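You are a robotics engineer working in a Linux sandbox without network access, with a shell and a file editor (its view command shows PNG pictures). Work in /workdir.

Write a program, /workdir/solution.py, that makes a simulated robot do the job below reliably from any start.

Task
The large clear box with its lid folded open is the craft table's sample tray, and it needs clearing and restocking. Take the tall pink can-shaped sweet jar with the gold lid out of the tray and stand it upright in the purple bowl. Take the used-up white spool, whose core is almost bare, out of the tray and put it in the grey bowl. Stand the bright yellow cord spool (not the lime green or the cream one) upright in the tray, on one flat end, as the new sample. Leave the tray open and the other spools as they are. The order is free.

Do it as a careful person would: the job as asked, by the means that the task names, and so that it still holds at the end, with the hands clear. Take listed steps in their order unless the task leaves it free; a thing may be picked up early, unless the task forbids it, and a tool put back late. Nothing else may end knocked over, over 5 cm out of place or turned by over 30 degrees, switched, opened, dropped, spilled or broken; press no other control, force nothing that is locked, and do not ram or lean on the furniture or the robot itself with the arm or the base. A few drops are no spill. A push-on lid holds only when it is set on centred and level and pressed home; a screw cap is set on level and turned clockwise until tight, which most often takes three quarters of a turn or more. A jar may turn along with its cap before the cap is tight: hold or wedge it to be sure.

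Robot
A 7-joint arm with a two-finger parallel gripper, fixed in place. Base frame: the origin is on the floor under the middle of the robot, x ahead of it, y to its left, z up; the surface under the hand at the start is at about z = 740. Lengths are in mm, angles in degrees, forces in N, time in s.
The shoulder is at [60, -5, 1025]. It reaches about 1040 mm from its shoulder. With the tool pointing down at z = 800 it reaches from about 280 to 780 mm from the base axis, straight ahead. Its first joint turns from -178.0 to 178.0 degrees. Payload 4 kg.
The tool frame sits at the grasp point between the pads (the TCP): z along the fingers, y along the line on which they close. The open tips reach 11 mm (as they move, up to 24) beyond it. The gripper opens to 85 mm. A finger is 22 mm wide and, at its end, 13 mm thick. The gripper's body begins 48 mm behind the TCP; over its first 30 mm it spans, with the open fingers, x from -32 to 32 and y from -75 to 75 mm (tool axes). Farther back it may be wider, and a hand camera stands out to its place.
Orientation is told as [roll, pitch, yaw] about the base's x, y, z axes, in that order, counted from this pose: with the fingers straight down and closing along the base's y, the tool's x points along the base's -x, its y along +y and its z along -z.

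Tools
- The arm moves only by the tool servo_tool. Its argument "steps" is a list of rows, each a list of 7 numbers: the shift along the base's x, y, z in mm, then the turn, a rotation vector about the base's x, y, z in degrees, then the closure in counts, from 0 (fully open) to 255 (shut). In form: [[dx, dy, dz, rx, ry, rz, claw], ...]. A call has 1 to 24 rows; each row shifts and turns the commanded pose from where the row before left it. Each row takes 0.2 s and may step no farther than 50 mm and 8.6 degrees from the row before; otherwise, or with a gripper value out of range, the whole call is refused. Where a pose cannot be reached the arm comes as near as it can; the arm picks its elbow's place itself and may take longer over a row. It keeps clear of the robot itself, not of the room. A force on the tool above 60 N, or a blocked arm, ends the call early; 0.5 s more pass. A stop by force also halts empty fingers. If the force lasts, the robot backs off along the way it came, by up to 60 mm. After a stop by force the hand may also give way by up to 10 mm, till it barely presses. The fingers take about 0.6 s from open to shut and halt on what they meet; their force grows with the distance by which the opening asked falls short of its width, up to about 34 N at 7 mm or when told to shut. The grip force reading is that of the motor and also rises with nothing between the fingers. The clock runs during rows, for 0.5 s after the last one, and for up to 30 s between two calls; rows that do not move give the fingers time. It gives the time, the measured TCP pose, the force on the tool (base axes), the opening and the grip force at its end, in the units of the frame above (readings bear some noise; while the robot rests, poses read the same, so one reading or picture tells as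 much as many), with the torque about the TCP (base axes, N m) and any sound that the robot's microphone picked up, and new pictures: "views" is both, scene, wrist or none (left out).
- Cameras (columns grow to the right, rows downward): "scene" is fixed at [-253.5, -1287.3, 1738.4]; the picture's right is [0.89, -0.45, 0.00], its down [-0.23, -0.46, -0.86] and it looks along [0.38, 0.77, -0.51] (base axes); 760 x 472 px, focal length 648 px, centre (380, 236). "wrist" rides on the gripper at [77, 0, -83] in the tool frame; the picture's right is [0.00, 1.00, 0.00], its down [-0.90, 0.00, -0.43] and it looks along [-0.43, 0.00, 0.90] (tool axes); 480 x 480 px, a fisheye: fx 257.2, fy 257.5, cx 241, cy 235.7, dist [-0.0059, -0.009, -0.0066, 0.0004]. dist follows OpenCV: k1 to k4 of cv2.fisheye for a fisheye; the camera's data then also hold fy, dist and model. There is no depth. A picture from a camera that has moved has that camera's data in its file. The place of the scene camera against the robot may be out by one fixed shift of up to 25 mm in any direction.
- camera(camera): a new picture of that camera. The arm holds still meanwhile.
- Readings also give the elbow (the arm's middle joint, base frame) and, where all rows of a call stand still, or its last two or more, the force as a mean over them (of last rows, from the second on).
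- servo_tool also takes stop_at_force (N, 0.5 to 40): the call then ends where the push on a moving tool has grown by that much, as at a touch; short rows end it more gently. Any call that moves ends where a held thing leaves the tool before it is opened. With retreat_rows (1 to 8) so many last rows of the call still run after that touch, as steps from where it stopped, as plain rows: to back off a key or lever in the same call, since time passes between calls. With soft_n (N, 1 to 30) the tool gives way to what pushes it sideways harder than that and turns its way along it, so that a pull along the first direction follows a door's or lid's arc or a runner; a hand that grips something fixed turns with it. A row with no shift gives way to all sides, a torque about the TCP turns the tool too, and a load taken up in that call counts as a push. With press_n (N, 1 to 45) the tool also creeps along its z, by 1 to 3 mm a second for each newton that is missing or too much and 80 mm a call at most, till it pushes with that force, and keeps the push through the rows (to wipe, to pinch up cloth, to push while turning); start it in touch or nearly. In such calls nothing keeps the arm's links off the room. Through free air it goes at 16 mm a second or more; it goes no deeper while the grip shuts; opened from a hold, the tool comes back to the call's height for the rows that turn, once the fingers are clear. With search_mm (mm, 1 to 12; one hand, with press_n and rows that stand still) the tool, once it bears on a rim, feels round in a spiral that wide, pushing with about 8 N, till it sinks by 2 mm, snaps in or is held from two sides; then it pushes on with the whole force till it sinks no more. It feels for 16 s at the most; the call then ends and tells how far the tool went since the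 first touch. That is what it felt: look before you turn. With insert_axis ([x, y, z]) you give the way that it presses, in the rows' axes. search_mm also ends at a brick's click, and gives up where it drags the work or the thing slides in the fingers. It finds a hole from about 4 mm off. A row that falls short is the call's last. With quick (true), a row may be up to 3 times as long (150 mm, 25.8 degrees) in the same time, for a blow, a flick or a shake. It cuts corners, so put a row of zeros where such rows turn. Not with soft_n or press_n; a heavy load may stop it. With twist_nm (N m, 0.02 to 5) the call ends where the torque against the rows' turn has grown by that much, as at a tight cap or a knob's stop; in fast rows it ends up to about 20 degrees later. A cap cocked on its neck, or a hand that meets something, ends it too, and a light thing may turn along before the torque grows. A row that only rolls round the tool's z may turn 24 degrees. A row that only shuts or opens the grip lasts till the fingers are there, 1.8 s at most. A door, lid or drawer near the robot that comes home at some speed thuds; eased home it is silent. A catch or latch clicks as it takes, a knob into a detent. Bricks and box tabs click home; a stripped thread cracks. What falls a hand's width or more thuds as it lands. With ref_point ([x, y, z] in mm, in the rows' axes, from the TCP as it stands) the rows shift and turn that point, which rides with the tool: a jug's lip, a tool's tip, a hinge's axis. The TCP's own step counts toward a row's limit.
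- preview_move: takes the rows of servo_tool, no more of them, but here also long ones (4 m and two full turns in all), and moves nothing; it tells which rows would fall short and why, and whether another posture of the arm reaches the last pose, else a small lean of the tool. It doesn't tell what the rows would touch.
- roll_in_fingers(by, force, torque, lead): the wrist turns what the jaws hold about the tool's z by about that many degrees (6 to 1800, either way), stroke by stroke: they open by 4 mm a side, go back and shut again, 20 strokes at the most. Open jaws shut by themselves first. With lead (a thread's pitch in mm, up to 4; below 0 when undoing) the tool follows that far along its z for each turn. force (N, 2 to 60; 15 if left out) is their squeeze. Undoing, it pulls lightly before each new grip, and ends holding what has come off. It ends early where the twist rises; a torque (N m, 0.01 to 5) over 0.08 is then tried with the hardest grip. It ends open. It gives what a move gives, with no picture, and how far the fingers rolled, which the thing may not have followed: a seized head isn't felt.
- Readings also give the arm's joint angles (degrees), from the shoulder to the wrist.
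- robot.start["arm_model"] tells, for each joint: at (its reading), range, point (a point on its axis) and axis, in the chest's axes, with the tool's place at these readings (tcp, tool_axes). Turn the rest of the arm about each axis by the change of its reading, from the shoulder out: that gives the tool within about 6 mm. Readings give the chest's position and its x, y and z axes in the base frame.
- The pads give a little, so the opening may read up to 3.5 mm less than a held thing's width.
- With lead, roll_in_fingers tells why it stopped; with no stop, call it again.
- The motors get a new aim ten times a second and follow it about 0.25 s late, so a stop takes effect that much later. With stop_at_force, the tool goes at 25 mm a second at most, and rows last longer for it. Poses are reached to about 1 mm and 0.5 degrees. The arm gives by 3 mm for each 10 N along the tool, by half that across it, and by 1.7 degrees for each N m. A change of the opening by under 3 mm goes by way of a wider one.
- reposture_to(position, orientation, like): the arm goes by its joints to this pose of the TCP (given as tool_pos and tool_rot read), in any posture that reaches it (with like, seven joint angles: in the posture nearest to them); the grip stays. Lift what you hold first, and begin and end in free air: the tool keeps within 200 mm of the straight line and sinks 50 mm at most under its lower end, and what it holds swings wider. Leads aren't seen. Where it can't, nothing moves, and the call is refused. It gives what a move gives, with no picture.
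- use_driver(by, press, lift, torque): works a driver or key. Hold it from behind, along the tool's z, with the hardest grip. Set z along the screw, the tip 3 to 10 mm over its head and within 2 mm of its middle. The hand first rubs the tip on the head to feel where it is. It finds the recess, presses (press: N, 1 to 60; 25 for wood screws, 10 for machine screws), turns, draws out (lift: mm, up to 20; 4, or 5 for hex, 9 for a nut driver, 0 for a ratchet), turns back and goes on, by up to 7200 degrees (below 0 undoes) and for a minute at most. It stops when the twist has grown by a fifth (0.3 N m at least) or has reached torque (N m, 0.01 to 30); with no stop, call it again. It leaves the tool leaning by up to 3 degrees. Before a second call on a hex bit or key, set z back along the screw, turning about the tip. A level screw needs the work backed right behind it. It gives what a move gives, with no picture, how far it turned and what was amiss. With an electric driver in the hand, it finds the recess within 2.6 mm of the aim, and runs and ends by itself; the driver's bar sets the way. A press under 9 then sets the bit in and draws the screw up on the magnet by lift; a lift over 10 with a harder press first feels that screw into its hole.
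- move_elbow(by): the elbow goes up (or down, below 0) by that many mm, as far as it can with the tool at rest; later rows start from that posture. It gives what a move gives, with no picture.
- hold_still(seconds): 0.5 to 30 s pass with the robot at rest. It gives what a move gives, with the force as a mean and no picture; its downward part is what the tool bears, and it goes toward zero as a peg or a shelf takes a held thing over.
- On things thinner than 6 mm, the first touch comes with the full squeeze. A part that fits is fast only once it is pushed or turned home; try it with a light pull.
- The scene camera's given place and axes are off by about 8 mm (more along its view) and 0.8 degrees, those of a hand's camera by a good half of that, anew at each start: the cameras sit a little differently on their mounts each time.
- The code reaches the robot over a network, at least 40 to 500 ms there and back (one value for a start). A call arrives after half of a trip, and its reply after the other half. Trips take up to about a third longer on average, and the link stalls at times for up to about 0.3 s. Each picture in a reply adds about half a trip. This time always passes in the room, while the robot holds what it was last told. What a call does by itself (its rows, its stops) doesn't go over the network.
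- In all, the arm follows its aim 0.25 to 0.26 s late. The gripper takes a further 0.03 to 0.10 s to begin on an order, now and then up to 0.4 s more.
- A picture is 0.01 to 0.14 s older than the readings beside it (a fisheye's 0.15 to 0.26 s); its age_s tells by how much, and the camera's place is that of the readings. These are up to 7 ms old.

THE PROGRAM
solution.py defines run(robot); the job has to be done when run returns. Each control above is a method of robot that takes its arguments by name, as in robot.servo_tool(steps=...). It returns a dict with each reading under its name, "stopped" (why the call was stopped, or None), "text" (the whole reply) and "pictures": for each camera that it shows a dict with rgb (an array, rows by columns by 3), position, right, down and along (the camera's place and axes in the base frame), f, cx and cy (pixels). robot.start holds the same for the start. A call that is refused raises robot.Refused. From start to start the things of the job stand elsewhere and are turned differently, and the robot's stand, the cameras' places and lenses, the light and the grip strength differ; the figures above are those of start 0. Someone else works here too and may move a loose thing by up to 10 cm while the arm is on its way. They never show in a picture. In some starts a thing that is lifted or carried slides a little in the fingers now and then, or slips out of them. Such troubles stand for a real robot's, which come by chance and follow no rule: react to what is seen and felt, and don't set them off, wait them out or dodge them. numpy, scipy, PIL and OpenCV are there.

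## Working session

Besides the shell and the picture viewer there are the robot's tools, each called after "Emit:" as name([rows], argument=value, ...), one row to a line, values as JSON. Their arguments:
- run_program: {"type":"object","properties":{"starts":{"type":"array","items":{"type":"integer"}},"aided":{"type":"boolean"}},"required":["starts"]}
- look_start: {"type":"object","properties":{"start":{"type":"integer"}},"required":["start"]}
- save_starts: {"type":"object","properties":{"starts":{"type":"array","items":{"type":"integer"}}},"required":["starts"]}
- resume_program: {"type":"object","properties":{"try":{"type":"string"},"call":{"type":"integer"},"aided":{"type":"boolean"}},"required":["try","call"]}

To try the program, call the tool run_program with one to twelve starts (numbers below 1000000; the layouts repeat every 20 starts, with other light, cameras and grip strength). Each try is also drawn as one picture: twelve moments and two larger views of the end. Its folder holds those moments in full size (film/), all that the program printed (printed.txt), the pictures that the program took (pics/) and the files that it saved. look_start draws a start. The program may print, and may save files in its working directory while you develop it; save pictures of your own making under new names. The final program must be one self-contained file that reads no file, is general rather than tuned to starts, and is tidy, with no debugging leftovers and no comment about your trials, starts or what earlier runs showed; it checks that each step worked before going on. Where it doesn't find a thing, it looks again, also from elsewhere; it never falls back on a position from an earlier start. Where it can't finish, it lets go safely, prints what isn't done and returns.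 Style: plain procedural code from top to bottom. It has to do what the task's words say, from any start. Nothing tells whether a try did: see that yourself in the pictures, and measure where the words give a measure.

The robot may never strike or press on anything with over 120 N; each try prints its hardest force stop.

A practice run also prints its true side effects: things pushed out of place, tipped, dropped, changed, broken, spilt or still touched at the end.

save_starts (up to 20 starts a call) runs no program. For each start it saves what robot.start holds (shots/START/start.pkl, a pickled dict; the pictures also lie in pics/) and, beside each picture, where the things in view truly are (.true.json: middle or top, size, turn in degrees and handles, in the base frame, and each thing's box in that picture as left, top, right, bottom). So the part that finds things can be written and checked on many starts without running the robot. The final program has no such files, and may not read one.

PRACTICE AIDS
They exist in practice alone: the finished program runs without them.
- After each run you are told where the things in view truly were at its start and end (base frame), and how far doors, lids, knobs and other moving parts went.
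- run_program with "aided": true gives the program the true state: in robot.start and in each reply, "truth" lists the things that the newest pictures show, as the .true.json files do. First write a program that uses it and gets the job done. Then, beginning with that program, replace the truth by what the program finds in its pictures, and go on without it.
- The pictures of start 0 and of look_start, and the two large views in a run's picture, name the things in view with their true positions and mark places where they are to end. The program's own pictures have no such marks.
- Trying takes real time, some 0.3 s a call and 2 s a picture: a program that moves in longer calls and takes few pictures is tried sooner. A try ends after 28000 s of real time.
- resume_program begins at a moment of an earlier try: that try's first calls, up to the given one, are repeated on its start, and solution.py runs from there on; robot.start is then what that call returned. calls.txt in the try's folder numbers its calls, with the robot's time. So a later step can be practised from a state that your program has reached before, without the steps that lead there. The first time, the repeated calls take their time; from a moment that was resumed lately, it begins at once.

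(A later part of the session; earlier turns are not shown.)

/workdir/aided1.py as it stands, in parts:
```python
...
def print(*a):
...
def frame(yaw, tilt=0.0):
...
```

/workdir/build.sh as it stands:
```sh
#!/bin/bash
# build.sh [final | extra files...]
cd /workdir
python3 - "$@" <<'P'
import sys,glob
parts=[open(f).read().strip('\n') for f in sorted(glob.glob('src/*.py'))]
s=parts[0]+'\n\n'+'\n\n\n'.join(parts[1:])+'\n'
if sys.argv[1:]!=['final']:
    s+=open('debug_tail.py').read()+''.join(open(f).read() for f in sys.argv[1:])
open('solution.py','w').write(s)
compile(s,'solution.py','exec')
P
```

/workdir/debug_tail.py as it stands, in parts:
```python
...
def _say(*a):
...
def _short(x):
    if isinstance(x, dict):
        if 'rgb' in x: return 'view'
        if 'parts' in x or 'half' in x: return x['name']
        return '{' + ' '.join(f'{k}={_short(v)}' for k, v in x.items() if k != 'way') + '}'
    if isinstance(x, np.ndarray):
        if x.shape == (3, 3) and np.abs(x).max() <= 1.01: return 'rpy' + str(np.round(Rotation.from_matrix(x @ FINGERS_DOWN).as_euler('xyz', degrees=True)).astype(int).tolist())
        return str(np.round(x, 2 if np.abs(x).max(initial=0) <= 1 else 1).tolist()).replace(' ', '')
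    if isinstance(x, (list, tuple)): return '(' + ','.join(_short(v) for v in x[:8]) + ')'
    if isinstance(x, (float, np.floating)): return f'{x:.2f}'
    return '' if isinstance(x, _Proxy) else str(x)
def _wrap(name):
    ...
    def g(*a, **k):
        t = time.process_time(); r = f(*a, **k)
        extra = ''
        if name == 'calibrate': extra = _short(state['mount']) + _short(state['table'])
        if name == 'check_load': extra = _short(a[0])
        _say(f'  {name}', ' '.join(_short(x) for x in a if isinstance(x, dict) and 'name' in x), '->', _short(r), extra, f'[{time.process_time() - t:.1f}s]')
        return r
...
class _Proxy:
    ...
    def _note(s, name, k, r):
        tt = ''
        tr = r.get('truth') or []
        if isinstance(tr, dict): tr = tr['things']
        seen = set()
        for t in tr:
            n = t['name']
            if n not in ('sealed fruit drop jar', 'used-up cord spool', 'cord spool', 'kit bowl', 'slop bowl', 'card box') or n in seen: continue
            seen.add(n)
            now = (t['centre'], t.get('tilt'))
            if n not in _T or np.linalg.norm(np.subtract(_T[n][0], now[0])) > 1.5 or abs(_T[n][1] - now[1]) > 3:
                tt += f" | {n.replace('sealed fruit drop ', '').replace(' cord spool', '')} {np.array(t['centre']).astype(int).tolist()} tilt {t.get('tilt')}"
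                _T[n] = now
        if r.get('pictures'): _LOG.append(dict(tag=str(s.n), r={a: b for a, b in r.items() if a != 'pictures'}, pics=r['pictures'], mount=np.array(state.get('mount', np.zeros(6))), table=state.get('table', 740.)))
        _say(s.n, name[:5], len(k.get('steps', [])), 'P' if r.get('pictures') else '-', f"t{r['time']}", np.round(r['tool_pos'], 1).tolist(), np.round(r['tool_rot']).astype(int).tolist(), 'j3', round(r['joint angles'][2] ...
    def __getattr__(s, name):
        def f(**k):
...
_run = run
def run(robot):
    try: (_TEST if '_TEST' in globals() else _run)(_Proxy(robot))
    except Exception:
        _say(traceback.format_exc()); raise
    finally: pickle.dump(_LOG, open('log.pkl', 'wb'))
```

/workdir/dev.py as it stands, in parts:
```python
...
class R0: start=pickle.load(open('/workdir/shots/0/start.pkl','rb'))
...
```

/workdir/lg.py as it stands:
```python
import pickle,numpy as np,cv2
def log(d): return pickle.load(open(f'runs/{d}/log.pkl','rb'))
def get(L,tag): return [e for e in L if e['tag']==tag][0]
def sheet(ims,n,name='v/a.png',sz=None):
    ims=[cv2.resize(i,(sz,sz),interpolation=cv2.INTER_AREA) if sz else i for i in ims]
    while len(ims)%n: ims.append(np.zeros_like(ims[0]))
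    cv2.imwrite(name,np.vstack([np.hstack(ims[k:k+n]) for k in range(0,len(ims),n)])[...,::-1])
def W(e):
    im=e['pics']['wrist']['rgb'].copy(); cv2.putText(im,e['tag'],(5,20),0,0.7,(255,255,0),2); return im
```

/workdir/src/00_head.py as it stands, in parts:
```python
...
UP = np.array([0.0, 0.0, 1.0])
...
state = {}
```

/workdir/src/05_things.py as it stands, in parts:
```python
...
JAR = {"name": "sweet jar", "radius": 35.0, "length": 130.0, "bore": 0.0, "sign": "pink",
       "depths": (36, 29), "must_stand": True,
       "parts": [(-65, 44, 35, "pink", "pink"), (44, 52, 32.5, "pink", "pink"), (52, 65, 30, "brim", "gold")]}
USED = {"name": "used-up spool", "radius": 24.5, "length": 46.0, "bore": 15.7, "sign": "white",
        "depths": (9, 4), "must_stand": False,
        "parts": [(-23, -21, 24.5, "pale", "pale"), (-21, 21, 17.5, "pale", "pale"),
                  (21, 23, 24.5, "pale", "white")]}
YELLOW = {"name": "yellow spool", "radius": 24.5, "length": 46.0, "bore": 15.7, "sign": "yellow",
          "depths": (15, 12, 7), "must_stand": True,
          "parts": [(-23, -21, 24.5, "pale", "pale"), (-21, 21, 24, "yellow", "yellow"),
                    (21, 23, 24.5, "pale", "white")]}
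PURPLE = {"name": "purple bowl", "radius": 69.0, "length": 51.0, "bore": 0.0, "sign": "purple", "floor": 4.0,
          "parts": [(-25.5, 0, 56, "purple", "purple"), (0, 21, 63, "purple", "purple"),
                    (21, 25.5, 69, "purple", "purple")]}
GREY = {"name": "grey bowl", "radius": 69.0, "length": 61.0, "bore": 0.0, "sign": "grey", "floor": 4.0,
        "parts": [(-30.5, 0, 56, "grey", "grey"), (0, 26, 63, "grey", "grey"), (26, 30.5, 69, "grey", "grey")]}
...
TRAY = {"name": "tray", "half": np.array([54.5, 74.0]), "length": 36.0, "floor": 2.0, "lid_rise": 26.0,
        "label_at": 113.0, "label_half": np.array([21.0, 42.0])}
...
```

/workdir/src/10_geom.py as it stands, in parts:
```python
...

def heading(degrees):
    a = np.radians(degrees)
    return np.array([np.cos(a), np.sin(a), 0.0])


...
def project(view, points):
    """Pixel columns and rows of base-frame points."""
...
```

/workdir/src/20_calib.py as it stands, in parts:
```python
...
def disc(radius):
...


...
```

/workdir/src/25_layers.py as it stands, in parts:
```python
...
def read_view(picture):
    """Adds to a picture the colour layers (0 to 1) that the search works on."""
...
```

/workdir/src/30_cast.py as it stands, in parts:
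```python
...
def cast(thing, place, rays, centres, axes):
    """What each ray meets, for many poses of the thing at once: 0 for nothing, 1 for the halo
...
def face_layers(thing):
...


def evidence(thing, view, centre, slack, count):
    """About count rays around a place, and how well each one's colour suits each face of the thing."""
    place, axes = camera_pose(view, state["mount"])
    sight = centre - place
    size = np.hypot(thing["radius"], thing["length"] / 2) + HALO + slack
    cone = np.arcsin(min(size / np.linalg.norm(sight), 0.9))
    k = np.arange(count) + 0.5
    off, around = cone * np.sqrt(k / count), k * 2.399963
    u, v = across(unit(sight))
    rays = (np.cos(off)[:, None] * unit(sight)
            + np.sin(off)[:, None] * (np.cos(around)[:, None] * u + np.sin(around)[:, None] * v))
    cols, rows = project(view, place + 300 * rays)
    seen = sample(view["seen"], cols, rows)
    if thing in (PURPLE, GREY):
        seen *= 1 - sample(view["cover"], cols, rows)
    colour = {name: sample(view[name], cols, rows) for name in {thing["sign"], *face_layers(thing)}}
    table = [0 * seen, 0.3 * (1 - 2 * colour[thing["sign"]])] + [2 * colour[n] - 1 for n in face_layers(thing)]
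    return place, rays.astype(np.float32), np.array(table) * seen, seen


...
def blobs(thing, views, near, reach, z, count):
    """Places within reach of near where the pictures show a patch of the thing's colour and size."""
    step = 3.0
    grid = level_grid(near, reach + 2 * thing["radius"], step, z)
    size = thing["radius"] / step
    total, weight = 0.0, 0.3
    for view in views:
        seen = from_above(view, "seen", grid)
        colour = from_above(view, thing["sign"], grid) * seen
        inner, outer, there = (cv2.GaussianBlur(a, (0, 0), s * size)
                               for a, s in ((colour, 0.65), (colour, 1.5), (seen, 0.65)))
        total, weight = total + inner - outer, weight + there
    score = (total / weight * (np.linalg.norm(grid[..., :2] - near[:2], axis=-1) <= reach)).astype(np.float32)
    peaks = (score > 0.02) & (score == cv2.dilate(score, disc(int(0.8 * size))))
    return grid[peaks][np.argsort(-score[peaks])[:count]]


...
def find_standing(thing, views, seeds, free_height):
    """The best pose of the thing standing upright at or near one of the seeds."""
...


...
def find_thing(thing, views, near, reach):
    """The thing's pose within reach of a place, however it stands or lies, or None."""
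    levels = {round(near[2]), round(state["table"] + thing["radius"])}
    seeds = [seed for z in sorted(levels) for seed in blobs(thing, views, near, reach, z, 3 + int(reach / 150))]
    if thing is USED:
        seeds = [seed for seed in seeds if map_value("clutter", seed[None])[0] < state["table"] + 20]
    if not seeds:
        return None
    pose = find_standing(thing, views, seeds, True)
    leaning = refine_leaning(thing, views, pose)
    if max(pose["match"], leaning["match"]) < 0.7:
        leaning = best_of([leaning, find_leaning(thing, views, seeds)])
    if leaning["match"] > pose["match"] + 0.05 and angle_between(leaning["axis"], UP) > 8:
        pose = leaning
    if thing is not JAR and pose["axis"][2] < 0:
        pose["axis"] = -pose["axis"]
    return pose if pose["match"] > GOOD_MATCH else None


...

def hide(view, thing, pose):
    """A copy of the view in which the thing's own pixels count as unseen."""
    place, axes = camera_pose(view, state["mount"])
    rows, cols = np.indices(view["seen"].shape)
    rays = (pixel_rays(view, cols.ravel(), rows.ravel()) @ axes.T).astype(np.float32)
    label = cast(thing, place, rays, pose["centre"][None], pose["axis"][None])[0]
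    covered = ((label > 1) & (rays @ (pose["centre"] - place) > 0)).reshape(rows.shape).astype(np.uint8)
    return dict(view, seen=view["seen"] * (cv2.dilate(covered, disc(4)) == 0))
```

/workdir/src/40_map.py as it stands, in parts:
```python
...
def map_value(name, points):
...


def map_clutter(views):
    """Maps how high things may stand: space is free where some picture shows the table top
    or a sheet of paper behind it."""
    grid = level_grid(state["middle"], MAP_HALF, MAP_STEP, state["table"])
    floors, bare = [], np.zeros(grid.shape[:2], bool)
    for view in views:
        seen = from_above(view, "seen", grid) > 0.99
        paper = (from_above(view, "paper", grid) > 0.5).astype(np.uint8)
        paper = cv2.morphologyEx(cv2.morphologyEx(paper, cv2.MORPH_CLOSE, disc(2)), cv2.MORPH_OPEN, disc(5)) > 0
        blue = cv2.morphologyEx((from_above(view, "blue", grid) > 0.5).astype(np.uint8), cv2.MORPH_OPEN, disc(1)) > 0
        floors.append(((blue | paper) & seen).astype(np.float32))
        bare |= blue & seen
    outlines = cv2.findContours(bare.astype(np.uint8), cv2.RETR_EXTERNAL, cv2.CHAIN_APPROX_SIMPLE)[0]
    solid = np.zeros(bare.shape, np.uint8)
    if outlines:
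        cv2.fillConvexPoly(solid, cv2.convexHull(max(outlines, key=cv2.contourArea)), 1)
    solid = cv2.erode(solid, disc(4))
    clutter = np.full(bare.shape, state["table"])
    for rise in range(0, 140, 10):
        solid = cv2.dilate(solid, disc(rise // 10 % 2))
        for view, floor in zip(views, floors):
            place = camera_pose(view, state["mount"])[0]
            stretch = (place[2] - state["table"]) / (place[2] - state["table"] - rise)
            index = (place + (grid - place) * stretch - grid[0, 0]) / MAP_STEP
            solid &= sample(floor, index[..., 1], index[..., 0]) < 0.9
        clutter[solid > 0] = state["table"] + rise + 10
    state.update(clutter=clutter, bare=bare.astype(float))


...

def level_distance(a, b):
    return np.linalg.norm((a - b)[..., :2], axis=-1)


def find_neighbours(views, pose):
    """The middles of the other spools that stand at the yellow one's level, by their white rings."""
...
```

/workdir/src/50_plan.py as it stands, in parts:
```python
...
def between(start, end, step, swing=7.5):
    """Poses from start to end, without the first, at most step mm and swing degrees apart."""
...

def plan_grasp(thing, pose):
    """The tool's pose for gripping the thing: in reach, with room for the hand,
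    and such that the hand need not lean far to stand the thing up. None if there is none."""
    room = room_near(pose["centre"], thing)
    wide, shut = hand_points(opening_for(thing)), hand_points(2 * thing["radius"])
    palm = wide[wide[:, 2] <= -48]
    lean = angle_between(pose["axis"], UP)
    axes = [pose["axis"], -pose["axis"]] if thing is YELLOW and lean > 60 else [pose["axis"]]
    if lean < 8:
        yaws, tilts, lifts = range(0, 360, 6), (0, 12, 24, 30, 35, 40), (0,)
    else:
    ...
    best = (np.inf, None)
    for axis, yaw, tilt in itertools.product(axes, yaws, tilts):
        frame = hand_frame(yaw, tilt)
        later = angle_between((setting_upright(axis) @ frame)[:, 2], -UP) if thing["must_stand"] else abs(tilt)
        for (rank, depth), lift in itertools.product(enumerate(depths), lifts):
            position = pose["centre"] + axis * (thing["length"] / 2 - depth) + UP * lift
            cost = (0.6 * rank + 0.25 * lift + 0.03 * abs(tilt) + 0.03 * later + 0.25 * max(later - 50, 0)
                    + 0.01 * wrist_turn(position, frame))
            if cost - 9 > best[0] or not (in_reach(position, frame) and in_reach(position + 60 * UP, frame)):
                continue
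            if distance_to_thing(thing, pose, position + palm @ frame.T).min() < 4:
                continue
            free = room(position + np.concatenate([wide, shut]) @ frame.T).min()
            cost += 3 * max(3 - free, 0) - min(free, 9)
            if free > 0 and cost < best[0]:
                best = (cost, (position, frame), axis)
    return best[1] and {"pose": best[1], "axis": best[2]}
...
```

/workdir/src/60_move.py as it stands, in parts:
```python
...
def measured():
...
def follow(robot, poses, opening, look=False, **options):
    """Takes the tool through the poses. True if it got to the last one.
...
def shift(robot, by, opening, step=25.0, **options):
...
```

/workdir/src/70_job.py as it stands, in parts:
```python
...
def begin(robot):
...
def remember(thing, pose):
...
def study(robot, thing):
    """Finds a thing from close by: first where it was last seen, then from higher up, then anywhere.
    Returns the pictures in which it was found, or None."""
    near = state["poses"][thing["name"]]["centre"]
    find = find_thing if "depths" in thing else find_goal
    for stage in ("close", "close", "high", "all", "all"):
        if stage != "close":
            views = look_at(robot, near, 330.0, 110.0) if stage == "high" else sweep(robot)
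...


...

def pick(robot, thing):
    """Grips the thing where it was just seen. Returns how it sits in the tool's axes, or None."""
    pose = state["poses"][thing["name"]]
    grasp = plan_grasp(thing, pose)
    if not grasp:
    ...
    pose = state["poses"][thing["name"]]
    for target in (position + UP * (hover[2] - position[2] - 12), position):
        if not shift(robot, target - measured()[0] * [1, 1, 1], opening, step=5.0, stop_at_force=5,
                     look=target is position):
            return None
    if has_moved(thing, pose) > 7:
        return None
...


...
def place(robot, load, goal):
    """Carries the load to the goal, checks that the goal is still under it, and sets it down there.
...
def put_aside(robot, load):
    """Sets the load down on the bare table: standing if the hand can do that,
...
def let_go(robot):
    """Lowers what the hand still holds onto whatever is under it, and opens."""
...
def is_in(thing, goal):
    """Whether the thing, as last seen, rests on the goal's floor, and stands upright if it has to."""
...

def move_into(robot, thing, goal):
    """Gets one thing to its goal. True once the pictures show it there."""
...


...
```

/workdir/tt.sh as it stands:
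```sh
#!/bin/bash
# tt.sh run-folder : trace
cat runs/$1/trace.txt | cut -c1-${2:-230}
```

```bash
cd /workdir && python3 - <<'E'
def sub(p,a,b,n=1):
    s=open(p).read(); assert a in s,(p,a); open(p,'w').write(s.replace(a,b) if n==0 else s.replace(a,b,n))
sub('src/40_map.py','''    solid = cv2.erode(solid, disc(4))
''','''    solid = cv2.erode(solid, disc(4))
    state["on_table"] = solid.astype(float)
''')
sub('src/30_cast.py','''    score = (total / weight * (np.linalg.norm(grid[..., :2] - near[:2], axis=-1) <= reach)).astype(np.float32)
''','''    score = (total / weight * (level_distance(grid, near) <= reach) * map_value("on_table", grid)).astype(np.float32)
''')
sub('src/30_cast.py','leaning["match"]) < 0.7:','leaning["match"]) < 0.62:')
sub('src/40_map.py','''def level_distance(a, b):
    return np.linalg.norm((a - b)[..., :2], axis=-1)


''','')
sub('src/10_geom.py','''def heading(''','''def level_distance(a, b):
    return np.linalg.norm((a - b)[..., :2], axis=-1)


def heading(''')
sub('src/50_plan.py','''def plan_grasp(thing, pose):
    """The tool's pose for gripping the thing: in reach, with room for the hand,
    and such that the hand need not lean far to stand the thing up. None if there is none."""''','''def plan_grasp(thing, pose, blocked):
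    """The tool's pose for gripping the thing: in reach, with room for the hand, unlike the blocked
    poses, and such that the hand need not lean far to stand the thing up. None if there is none."""''')
sub('src/50_plan.py','''            if cost - 9 > best[0] or''','''            cost += 5 * sum(np.linalg.norm(position - p) < 12 and abs(frame[:, 1] @ f[:, 1]) > 0.96 for p, f in blocked)
            if cost - 9 > best[0] or''')
sub('src/70_job.py','''def pick(robot, thing):
    """Grips the thing where it was just seen. Returns how it sits in the tool's axes, or None."""
    pose = state["poses"][thing["name"]]
    grasp = plan_grasp(thing, pose)''','''def pick(robot, thing, blocked):
    """Grips the thing where it was just seen. Returns how it sits in the tool's axes, or None.
    A pose on the way to which the fingers met something is added to blocked."""
    pose = state["poses"][thing["name"]]
    grasp = plan_grasp(thing, pose, blocked)''')
sub('src/70_job.py','''    for target in (position + UP * (hover[2] - position[2] - 12), position):
        if not shift(robot, target - measured()[0] * [1, 1, 1], opening, step=5.0, stop_at_force=5,
                     look=target is position):
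            return None
''','''    above = np.append(position[:2], hover[2] - 8)
    if not follow(robot, [(above, frame)] + between((above, frame), (position, frame), 5.0), opening,
                  look=True, stop_at_force=5):
        blocked.append((position, frame))
        shift(robot, hover - state["aim"][0], opening)
        return None
''')
s=open('src/70_job.py').read()
a=s.index('def move_into');b=s.index('def run(')
s=s[:a]+'''def look_around(views, thing):
    """Brings up to date the poses of the job's other things that stand near this one.
    Returns those that the pictures should show but do not."""
    poses, lost = state["poses"], []
    hidden = [hide(view, thing, poses[thing["name"]]) for view in views]
    for other in (TRAY, PURPLE, GREY, JAR, USED, YELLOW):
        was = poses.get(other["name"])
        if other is not thing and was and level_distance(was["centre"], poses[thing["name"]]["centre"]) < 200:
            if not remember(other, find(other, hidden, was["centre"], 130)):
                lost.append(other)
    return lost


def move_into(robot, thing, goal):
    """Gets one thing to its goal. True once the pictures show it there."""
    blocked = []
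    for tries_left in range(9, -1, -1):
        views = study(robot, thing)
        if not views:
            return False
        if goal in look_around(views, thing) and not study(robot, goal):
            return False
        if is_in(thing, goal):
            return True
        if not tries_left:
            break
        pose = state["poses"][thing["name"]]
        if thing is YELLOW and pose["centre"][2] > state["table"] + YELLOW["length"]:
            state["neighbours"] = list(find_neighbours(views, pose))
        load = pick(robot, thing, blocked)
        if load and not (place(robot, load, goal) or put_aside(robot, load)):
            let_go(robot)
    return False


'''+s[b:]
s=s.replace('''    find = find_thing if "depths" in thing else find_goal
''','')
open('src/70_job.py','w').write(s)
sub('src/30_cast.py','''def hide(view''','''def find(thing, views, near, reach):
    return (find_thing if "depths" in thing else find_goal)(thing, views, near, reach)


def hide(view''')
sub('src/70_job.py','if goal in look_around(views, thing) and','if goal["name"] in look_around(views, thing) and')
sub('src/70_job.py','lost.append(other)','lost.append(other["name"])')
sub('src/70_job.py','Returns those that the','Returns the names of those that the')
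sub('src/30_cast.py','if thing in (PURPLE, GREY):','if "floor" in thing:')
# compact trace
sub('debug_tail.py','''_say(s.n, name[:5], len(k.get('steps', [])), 'P' if r.get('pictures') else '-', f"t{r['time']}", np.round(r['tool_pos'], 1).tolist(), np.round(r['tool_rot']).astype(int).tolist(), 'j3', round(r['joint angles'][2]), 'j7', round(r['joint angles'][6]), 'Fz', r['wrist_force'][2], 'gap', r['finger_gap'], str(r['stopped'] or '')[:60], r.get('sound', ''), tt)''',
'''_say(f"#{s.n}{'P' if r.get('pictures') else ''}", '' if name == 'servo_tool' else name[:5], ','.join(str(round(x)) for x in r['tool_pos']), ','.join(str(round(x)) for x in r['tool_rot']), f"g{round(r['finger_gap'])}", str(r['stopped'] or '').replace('stopped in ', 'STOP ')[:34], r.get('sound') or '', tt if s.n else '')''')
sub('debug_tail.py',"""return str(np.round(x, 2 if np.abs(x).max(initial=0) <= 1 else 1).tolist()).replace(' ', '')""","""return 'UP' if x.shape == (3,) and (x == UP).all() else str((np.round(x, 2) if np.abs(x).max(initial=0) <= 1 else np.round(x).astype(int)).tolist()).replace(' ', '')""")
sub('debug_tail.py',"f'{k}={_short(v)}' for k, v in x.items() if k != 'way'","f'{_short(v)}' for k, v in x.items() if k not in ('way', 'thing')")
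sub('debug_tail.py',"""f'[{time.process_time() - t:.1f}s]')""","""f'[{time.process_time() - t:.0f}s]' if time.process_time() - t > 4 else '')""")
sub('debug_tail.py',"""x['name']
""","""x['name'].split()[0]
""")
sub('debug_tail.py',"""tt += f" | {n.replace('sealed fruit drop ', '').replace(' cord spool', '')} {np.array(t['centre']).astype(int).tolist()} tilt {t.get('tilt')}\"""","""tt += f" |{n.replace('sealed fruit drop ', '').split()[0]} {','.join(str(round(x)) for x in t['centre'])} t{t.get('tilt')}\"""")
E
./build.sh
```

```text
(no output)
```

Emit:
run_program(starts=[0], aided=true)

```text
start 0: the program ran to its end; ended at 357 s after 72 calls; force stops 0; side effects: none; picture: runs/006_start0/film.png
truly, at the start (base frame, mm): sealed fruit drop jar middle [320.0, 93.0, 807.0], turned -90.0 degrees; kit bowl middle [387.0, 242.0, 765.0], turned -16.0 degrees; used-up cord spool middle [320.0, 17.0, 765.0], turned -90.0 degrees; slop bowl middle [400.0, -343.0, 770.0], turned 71.0 degrees; cord spool middle [882.0, 165.0, 808.0], turned -90.0 degrees; card box middle [320.0, 60.0, 758.0], turned -90.0 degrees; second jig outer clip lever middle [595.0, -10.0, 829.0], turned to -2.0 degrees (shut -2.0, open 24.0); workshop card middle [600.0, -260.0, 740.0], turned -85.0 degrees; letter clip middle [612.0, -5.0, 839.0], turned 15.0 degrees; workshop card middle [585.0, -400.0, 740.0], turned -97.0 degrees; rubber stamp middle [730.0, -270.0, 775.0], turned -84.0 degrees; card box lid middle [431.0, 60.0, 783.0], turned to 170.0 degrees (shut 0.0, open 170.0); pencil middle [690.0, -410.0, 744.0], turned -82.0 degrees; bracelet jig middle [696.0, 19.0, 784.0], turned 15.0 degrees; second jig sliding post middle [727.0, 27.0, 784.0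], slid to 0.0 (shut 0.0, open 140.0); spare clip lever middle [591.0, -527.0, 752.0], turned to -35.0 degrees (shut -35.0, open 24.0)
truly, at the end (base frame, mm): sealed fruit drop jar middle [387.0, 241.0, 809.0], turned -90.0 degrees; kit bowl middle [387.0, 242.0, 765.0], turned -15.0 degrees; used-up cord spool middle [402.0, -342.0, 767.0], turned -100.0 degrees; slop bowl middle [400.0, -343.0, 770.0], turned 71.0 degrees; cord spool middle [400.0, -107.0, 763.0], turned 29.0 degrees; card box middle [320.0, 60.0, 758.0], turned -90.0 degrees; first jig outer clip lever middle [641.0, 440.0, 829.0], turned to -2.0 degrees (shut -2.0, open 24.0); letter clip middle [655.0, 430.0, 839.0], turned -34.0 degrees; card box lid middle [431.0, 60.0, 783.0], turned to 170.0 degrees (shut 0.0, open 170.0); braid bracelet instruction sheet middle [673.0, 254.0, 741.0]; simple bracelet instruction sheet middle [670.0, 201.0, 740.0]; complex bracelet instruction sheet middle [670.0, 198.0, 740.0]; bracelet jig middle [728.0, 381.0, 784.0], turned -34.0 degrees; second jig outer clip lever middle [595.0, -10.0, 829.0], turned to -2.0 degrees (shut -2.0, open 24.0); letter clip middle [612.0, -5.0, 839.0], turned 15.0 degrees; first jig sliding post middle [755.0, 363.0, 784.0], slid to 0.0 (shut 0.0, open 140.0)
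truly, parts that move: second jig outer clip lever turns from -2 (shut) to 24 (open) degrees: -2 at the start, -2 to -2 on the way, -2 at the end; card box lid turns from 0 (shut) to 170 (open) degrees: 170 at the start, 170 to 170 on the way, 170 at the end; second jig sliding post slides from 0 (shut) to 140 (open) mm: 0 at the start, 0 to 0 on the way, 0 at the end; spare clip lever turns from -35 (shut) to 24 (open) degrees: -35 at the start, -35 to -35 on the way, -35 at the end; second jig inner clip lever turns from -2 (shut) to 24 (open) degrees: -2 at the start, -2 to -2 on the way, -2 at the end; second jig wing nut turns from 0 (shut) to 180 (open) degrees: 0 at the start, 0 to 0 on the way, 0 at the end; first jig outer clip lever turns from -2 (shut) to 24 (open) degrees: -2 at the start, -2 to -2 on the way, -2 at the end; first jig sliding post slides from 0 (shut) to 140 (open) mm: 0 at the start, 0 to 0 on the way, 0 at the end
Not done: the yellow spool is not in the tray as asked.
```

```bash
cd /workdir && ./tt.sh 006_start0
```

```text
#0P start 497,-220,1023 0,0,0 g85   
#1 repos 490,-190,1040 0,0,100 g85   
#2P  490,-190,1041 0,0,100 g85   
#3P  480,0,1080 0,8,-180 g85   
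#4P  570,60,1020 0,36,-180 g85   
#5P  490,280,1039 0,0,-95 g85   
  calibrate  -> 395 [-2,0,-4,0,0,0]742.00 [5s]
  find_goal tray -> {[322,60,760] 0.00 1.21}  [5s]
  find_goal purple -> {[387,242,768] UP 0.80}  
  find_goal grey -> {[401,-343,773] UP 0.71}  
  find_thing sweet -> {[320,92,809] UP 0.66}  
  find_thing used-up -> {[321,17,766] UP 0.76}  [4s]
  find_thing yellow -> {[883,167,809] UP 0.69}  
#6P  287,138,936 0,0,-160 g85   
#7P  324,34,937 0,0,-160 g85   
  find_thing sweet -> {[319,92,807] UP 0.76}  
  find_goal tray -> {[320,60,760] 0.00 1.51}  
  find_goal purple -> {[386,241,768] UP 0.95}  
  find_thing used-up -> {[320,16,766] UP 0.85}  
  is_in sweet purple -> False  
  plan_grasp sweet -> {([319,92,836],rpy[0, 0, -162]) UP}  
#8P  319,92,904 0,0,-162 g85   
  has_moved sweet -> 0.81  
#9P  319,93,835 0,0,-162 g85   
  has_moved sweet -> 1.13  
#10  319,93,835 0,0,-162 g70   
  pick sweet -> {[0,0,28] [-0.0,-0.0,-1.0]}  
  plan_set_down  -> {([385,241,839],rpy[0, 0, -162])}  
#11P  385,241,900 0,0,-162 g70    |jar 386,241,871 t0
  check_load  -> None {[0,0,28] [-0.0,-0.0,-1.0]} 
  find_goal purple -> {[387,242,768] UP 0.97}  
  plan_set_down  -> {([387,242,839],rpy[0, 0, -162])}  
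#12  385,241,838 0,0,-162 g70 STOP row 14: the force on the tool   |jar 386,241,809 t0
#13  385,241,838 0,0,-162 g85   
  place purple -> True  
#14P  342,276,937 0,0,-144 g85   
#15P  406,188,936 0,0,-144 g85   
  find_thing sweet -> {[386,240,809] UP 0.79}  
  find_goal tray -> {[320,61,760] 0.00 1.48}  
  find_goal purple -> {[387,242,768] UP 0.95}  
  is_in sweet purple -> True  
  move_into sweet purple -> True  [18s]
#16P  302,70,937 0,0,-177 g85   
#17P  310,-39,937 0,0,-177 g85   
  find_thing used-up -> {[319,17,766] UP 0.92}  
  find_goal tray -> {[320,60,760] 0.00 1.74}  
  is_in used-up grey -> False  
  plan_grasp used-up -> {([319,17,780],rpy[0, 0, -90]) UP}  
#18P  321,16,828 0,0,-90 g65    |used-up 339,65,765 t0
  has_moved used-up -> inf  
  pick used-up -> None  
#19  311,46,890 0,0,-137 g65   
#20P  302,71,937 0,0,-176 g85   
#21P  310,-39,936 0,0,-176 g85   
  find_thing used-up -> {[339,65,767] UP 0.89}  
  find_goal tray -> {[320,60,760] 0.00 1.75}  
  find_goal purple -> {[386,244,768] UP 0.62}  
  find_thing sweet -> {[386,248,802] UP 0.87}  
  is_in used-up grey -> False  
  plan_grasp used-up -> {([339,65,781],rpy[0, 0, -168]) UP}  
#22P  340,66,829 0,0,-168 g66   
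  has_moved used-up -> 0.37  
#23P  340,66,781 0,0,-168 g66   
  has_moved used-up -> 0.49  
#24  340,66,781 0,0,-168 g48   
  pick used-up -> {[-2,0,14] [-0.0,0.0,-1.0]}  
  plan_set_down  -> {([403,-343,783],rpy[0, 0, -178])}  
#25P  403,-343,855 0,0,-178 g48    |used-up 403,-343,840 t2
  check_load  -> None {[-2,0,14] [-0.0,0.0,-1.0]} 
  find_goal grey -> {[399,-343,773] UP 0.98}  
  plan_set_down  -> {([401,-343,783],rpy[0, 0, -178])}  
#26  402,-342,783 0,0,-178 g48 STOP row 17: the force on the tool   |used-up 402,-342,767 t1
#27  402,-342,783 0,0,-178 g66   
  place grey -> True  
#28  405,-316,874 0,3,164 g66   
#29P  410,-274,938 0,6,135 g85   
#30P  331,-352,937 0,6,135 g85   
  find_thing used-up -> {[401,-342,770] UP 0.84}  
  find_goal grey -> {[400,-343,773] UP 0.94}  
  is_in used-up grey -> True  
  move_into used-up grey -> True  [25s]
#31  723,68,937 0,35,-170 g85   
#32P  733,80,937 0,36,-169 g85   
#33P  712,188,936 0,36,-169 g85   
  find_thing yellow -> {[881,165,809] UP 0.67}  
  is_in yellow tray -> False  
  find_neighbours  -> [[932,123,809],[934,188,809],[980,215,809]]  
  plan_grasp yellow -> {([881,165,820],rpy[0, 30, 180]) UP}  
#34P  883,164,875 0,30,-180 g65   
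  has_moved yellow -> 0.77  
#35P  881,164,820 0,30,-180 g65   
  has_moved yellow -> 0.74  
#36  881,164,821 0,30,-180 g49   
  pick yellow -> {[-6,0,10] [0.5,-0.0,-0.87]}  
  plan_set_down  -> {([319,60,778],rpy[0, 30, -20])}  
#37  417,78,850 0,30,-48 g49    |cord 416,78,837 t0
#38P  319,61,828 0,30,-20 g49    |cord 318,61,816 t0
  check_load  -> None {[-6,0,10] [0.5,-0.0,-0.87]} 
  find_goal tray -> None  
#39P  319,60,898 0,30,-20 g49    |cord 318,60,886 t0
  check_load  -> None {[-6,0,10] [0.5,-0.0,-0.87]} 
  find_goal tray -> {[322,60,760] 0.00 1.05}  
  plan_set_down  -> {([321,60,778],rpy[0, 30, -20])}  
#40P  321,60,827 0,30,-20 g49    |cord 320,60,815 t0
  check_load  -> None {[-6,0,10] [0.5,-0.0,-0.87]} 
  find_goal tray -> None  
#41P  322,60,898 0,30,-20 g49    |cord 321,60,886 t0
  check_load  -> None {[-6,0,10] [0.5,-0.0,-0.87]} 
  find_goal tray -> {[322,60,760] 0.00 1.01}  
  plan_set_down  -> {([321,60,778],rpy[0, 30, -20])}  
#42P  321,61,828 0,30,-20 g49    |cord 320,61,816 t0
  check_load  -> None {[-6,0,10] [0.5,-0.0,-0.87]} 
  find_goal tray -> None  
#43P  320,60,898 0,30,-20 g49    |cord 320,60,886 t0
  check_load  -> None {[-6,0,10] [0.5,-0.0,-0.87]} 
  find_goal tray -> {[321,60,760] 0.00 0.99}  
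  plan_set_down  -> {([320,60,778],rpy[0, 30, -20])}  
#44P  319,60,827 0,30,-20 g49    |cord 318,61,815 t0
  check_load  -> None {[-6,0,10] [0.5,-0.0,-0.87]} 
  find_goal tray -> None  
#45P  320,61,897 0,30,-20 g49    |cord 320,61,885 t0
  check_load  -> None {[-6,0,10] [0.5,-0.0,-0.87]} 
  find_goal tray -> {[322,60,760] 0.00 1.05}  
  plan_set_down  -> {([321,60,778],rpy[0, 30, -20])}  
#46P  320,61,827 0,30,-20 g49    |cord 320,61,815 t0
  check_load  -> None {[-6,0,10] [0.5,-0.0,-0.87]} 
  find_goal tray -> None  
#47P  320,61,897 0,30,-20 g49    |cord 320,61,884 t0
  check_load  -> None {[-6,0,10] [0.5,-0.0,-0.87]} 
  find_goal tray -> {[321,60,760] 0.00 1.07}  
  plan_set_down  -> {([320,60,778],rpy[0, 30, -20])}  
#48P  319,61,827 0,30,-20 g49    |cord 319,61,815 t0
  check_load  -> None {[-6,0,10] [0.5,-0.0,-0.87]} 
  find_goal tray -> None  
#49P  320,60,898 0,30,-20 g49    |cord 320,60,886 t0
  check_load  -> None {[-6,0,10] [0.5,-0.0,-0.87]} 
  find_goal tray -> {[322,60,760] 0.00 1.07}  
  plan_set_down  -> {([321,60,778],rpy[0, 30, -20])}  
#50P  321,61,827 0,30,-20 g49    |cord 321,61,815 t0
  check_load  -> None {[-6,0,10] [0.5,-0.0,-0.87]} 
  find_goal tray -> None  
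#51P  321,60,898 0,30,-20 g49    |cord 321,60,885 t0
  check_load  -> None {[-6,0,10] [0.5,-0.0,-0.87]} 
  find_goal tray -> {[321,60,760] 0.00 1.08}  
  place tray -> False  [46s]
  free_spots yellow -> ([412,-120,742],[482,-120,742],[362,-170,742],[462,-190,742])  
  plan_set_down  -> {([411,-119,776],rpy[0, 30, -50])}  
#52P  411,-119,792 0,30,-50 g48    |cord 400,-107,763 t0
  check_load  -> None {[-2,0,32] [0.52,-0.0,-0.85]} 
#53  411,-120,792 0,30,-50 g48 STOP row 2: the force on the tool   
#54  411,-120,792 0,30,-50 g65   
  put_aside  -> True  
#55  390,-139,869 0,14,-126 g65   
#56P  370,-158,937 0,0,162 g85   
#57P  404,-52,937 0,0,162 g85   
  find_thing yellow -> None  [5s]
#58P  404,-52,937 0,0,162 g85   
#59P  370,-158,936 0,0,162 g85   
  find_thing yellow -> None  [5s]
#60P  354,-210,1072 0,0,162 g85   
#61P  420,0,1072 0,0,162 g85   
  find_thing yellow -> None  [6s]
#62 repos 491,-190,1041 0,0,100 g85   
#63P  490,-190,1043 0,0,100 g85   
#64P  479,1,1082 0,8,180 g85   
#65P  569,61,1022 0,36,180 g85   
#66P  488,280,1042 0,0,-95 g85   
  find_thing yellow -> None  [10s]
#67 repos 490,-190,1042 0,0,100 g85   
#68P  490,-190,1042 0,0,100 g85   
#69P  480,1,1081 0,8,-180 g85   
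#70P  571,60,1021 0,36,-180 g85   
#71P  489,281,1041 0,0,-95 g85   
  find_thing yellow -> None  [10s]
  move_into yellow tray -> False  [92s]
#72  490,281,1041 0,0,-95 g85   
```

```bash
cd /workdir && cat >> dev.py <<'E'
def show(d,tags,n=4,sz=None):
    L=log(d);sheet([W(get(L,str(t))) for t in tags],n,sz=sz)
def at(d,tags,survey=True):
    L=log(d);begin(R0)
    e=get(L,str(tags[-1]));state['mount'],state['table']=e['mount'],e['table']
    map_clutter([read_view(x['pics']['wrist']) for x in L[:5]])
    state['clutter'][:]=np.minimum(state['clutter'],state['table'])
    state['reading']=e['r'];state['aim']=measured()
    return [read_view(get(L,str(t))['pics']['wrist']) for t in tags]
E
python3 -c "
from dev import *
show('006_start0',[38,39,52,56,57,60,29,35])"
```

```text
(no output)
```

View /workdir/v/a.png

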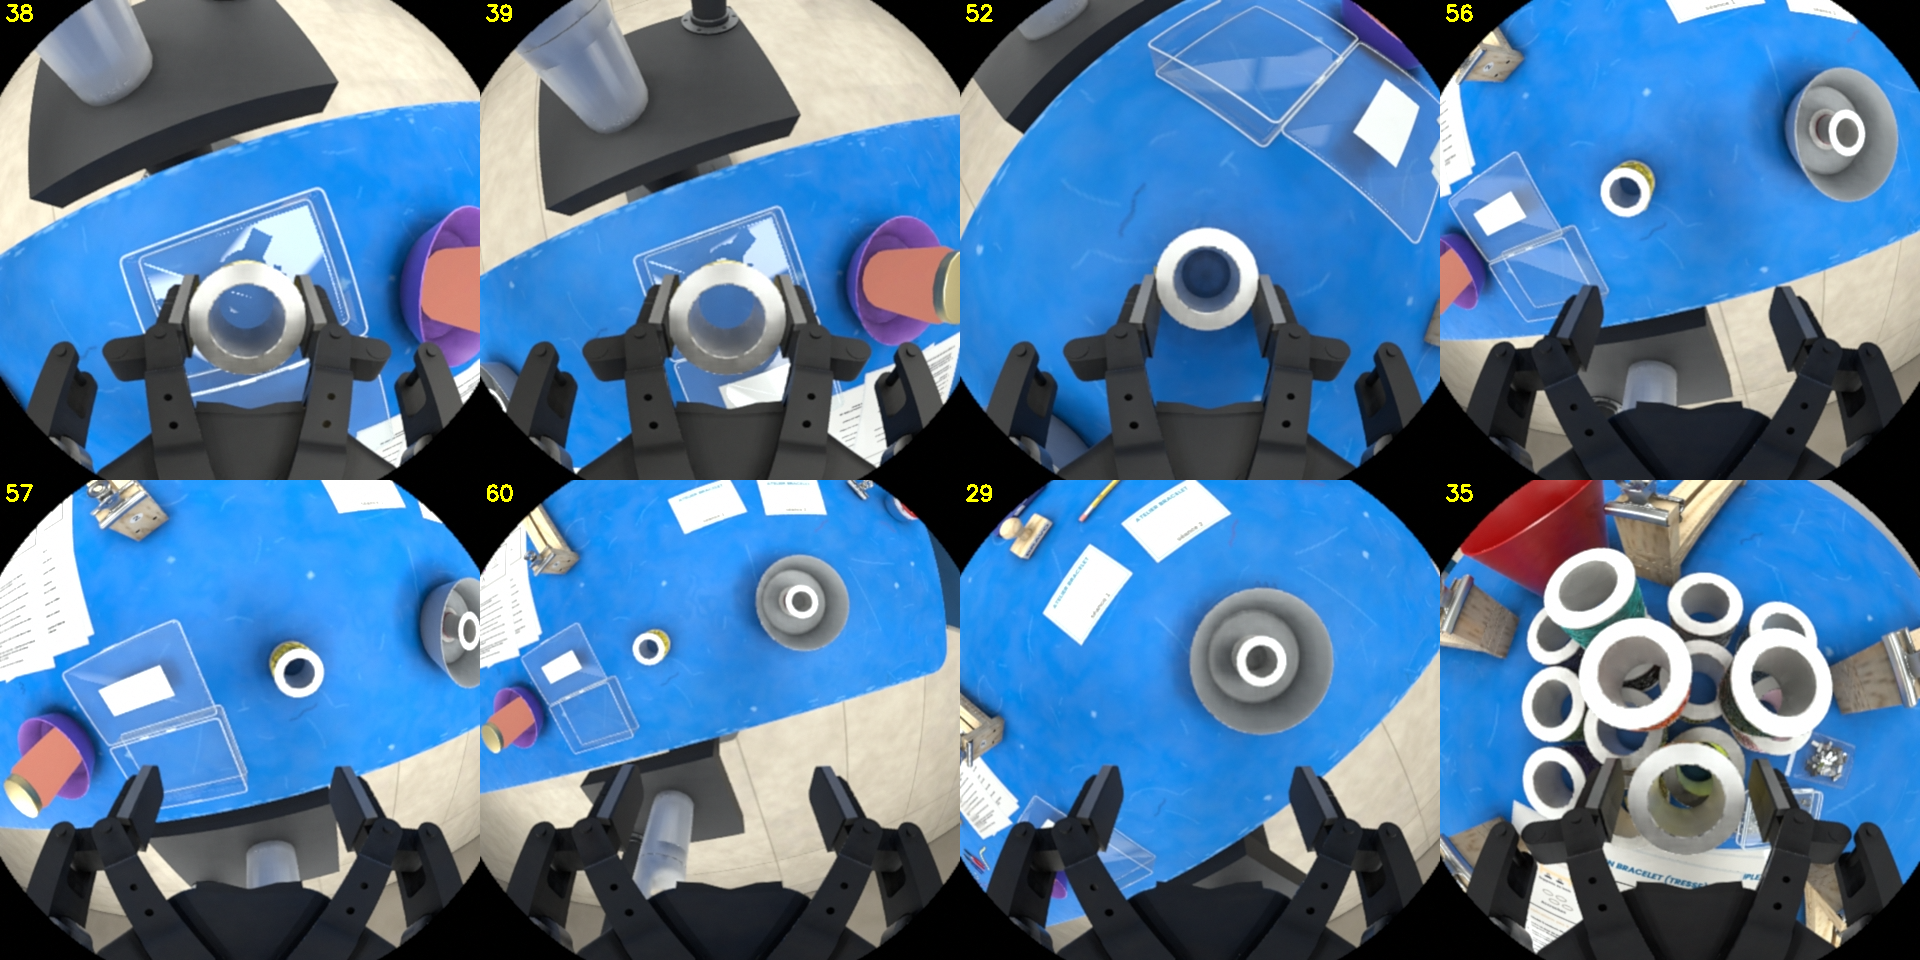

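```bash
cd /workdir && cat > t1.py <<'E'
from dev import *
np.set_printoptions(precision=2,suppress=True)
def parts(thing,views,centre,axis):
    names = np.array(["", "halo"] + face_layers(thing)); agree, area = np.zeros(len(names)), np.zeros(len(names))
    for view in views:
        place, rays, table, seen = evidence(thing, view, centre, 0, 3000)
        label = cast(thing, place, rays, centre[None], axis[None])[0]
        agree += np.bincount(label, table[label, np.arange(len(rays))], len(names)); area += np.bincount(label, seen, len(names))
    agree[1]/=.3
    return {str(n):(round(float(agree[names == n].sum() / (area[names == n].sum()+1e-6)),2),round(float(area[names==n].sum()/area[2:].sum()),2)) for n in sorted(set(names[1:]))}
if __name__=='__main__':
  for tags in ([56,57],[60,61],[63,64,65,66]):
    V=at('006_start0',tags); c=np.array([400,-107,765.])
    s=blobs(YELLOW,V,c,170,765,4);print(s)
    p=find_standing(YELLOW,V,[c],True);print(p,parts(YELLOW,V,p['centre'],UP))
  V=at('006_start0',[32,33]);print(parts(YELLOW,V,np.array([882,165,809.]),UP))
  V=at('006_start0',[57,56,33]);o=[]
  for v in V:
    c,r=project(v,np.array([[400,-107,765.] if v is not V[2] else [882,165,809]]));c,r=int(c[0]),int(r[0])
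    for im in (v['rgb'],(np.dstack([v['yellow'],v['white'],0*v['white']])*255).astype(np.uint8)): o.append(cv2.resize(im[r-45:r+45,c-45:c+45],(300,300),interpolation=0))
  sheet(o,6)
E
python3 t1.py
```

```text
[[ 415. -116.  765.]]
{'centre': array([ 399.28, -106.95,  764.27]), 'axis': array([0., 0., 1.]), 'match': np.float64(0.17617475810600344)} {'bore': (0.96, 0.34), 'halo': (1.0, 0.56), 'pale': (0.86, 0.03), 'white': (0.89, 0.48), 'yellow': (-0.29, 0.15)}
[[ 406. -125.  765.]]
{'centre': array([ 399.76, -106.62,  763.1 ]), 'axis': array([0., 0., 1.]), 'match': np.float64(0.100342536512285)} {'bore': (0.92, 0.32), 'halo': (1.0, 0.56), 'pale': (0.85, 0.03), 'white': (0.87, 0.47), 'yellow': (-0.4, 0.18)}
[[409. -89. 765.]]
{'centre': array([ 399.71, -106.69,  762.05]), 'axis': array([0., 0., 1.]), 'match': np.float64(0.4290486463711507)} {'bore': (0.91, 0.21), 'halo': (1.0, 0.52), 'pale': (0.76, 0.05), 'white': (0.76, 0.33), 'yellow': (0.15, 0.41)}
{'bore': (0.77, 0.26), 'halo': (0.99, 0.52), 'pale': (0.88, 0.04), 'white': (0.92, 0.37), 'yellow': (0.53, 0.33)}
```

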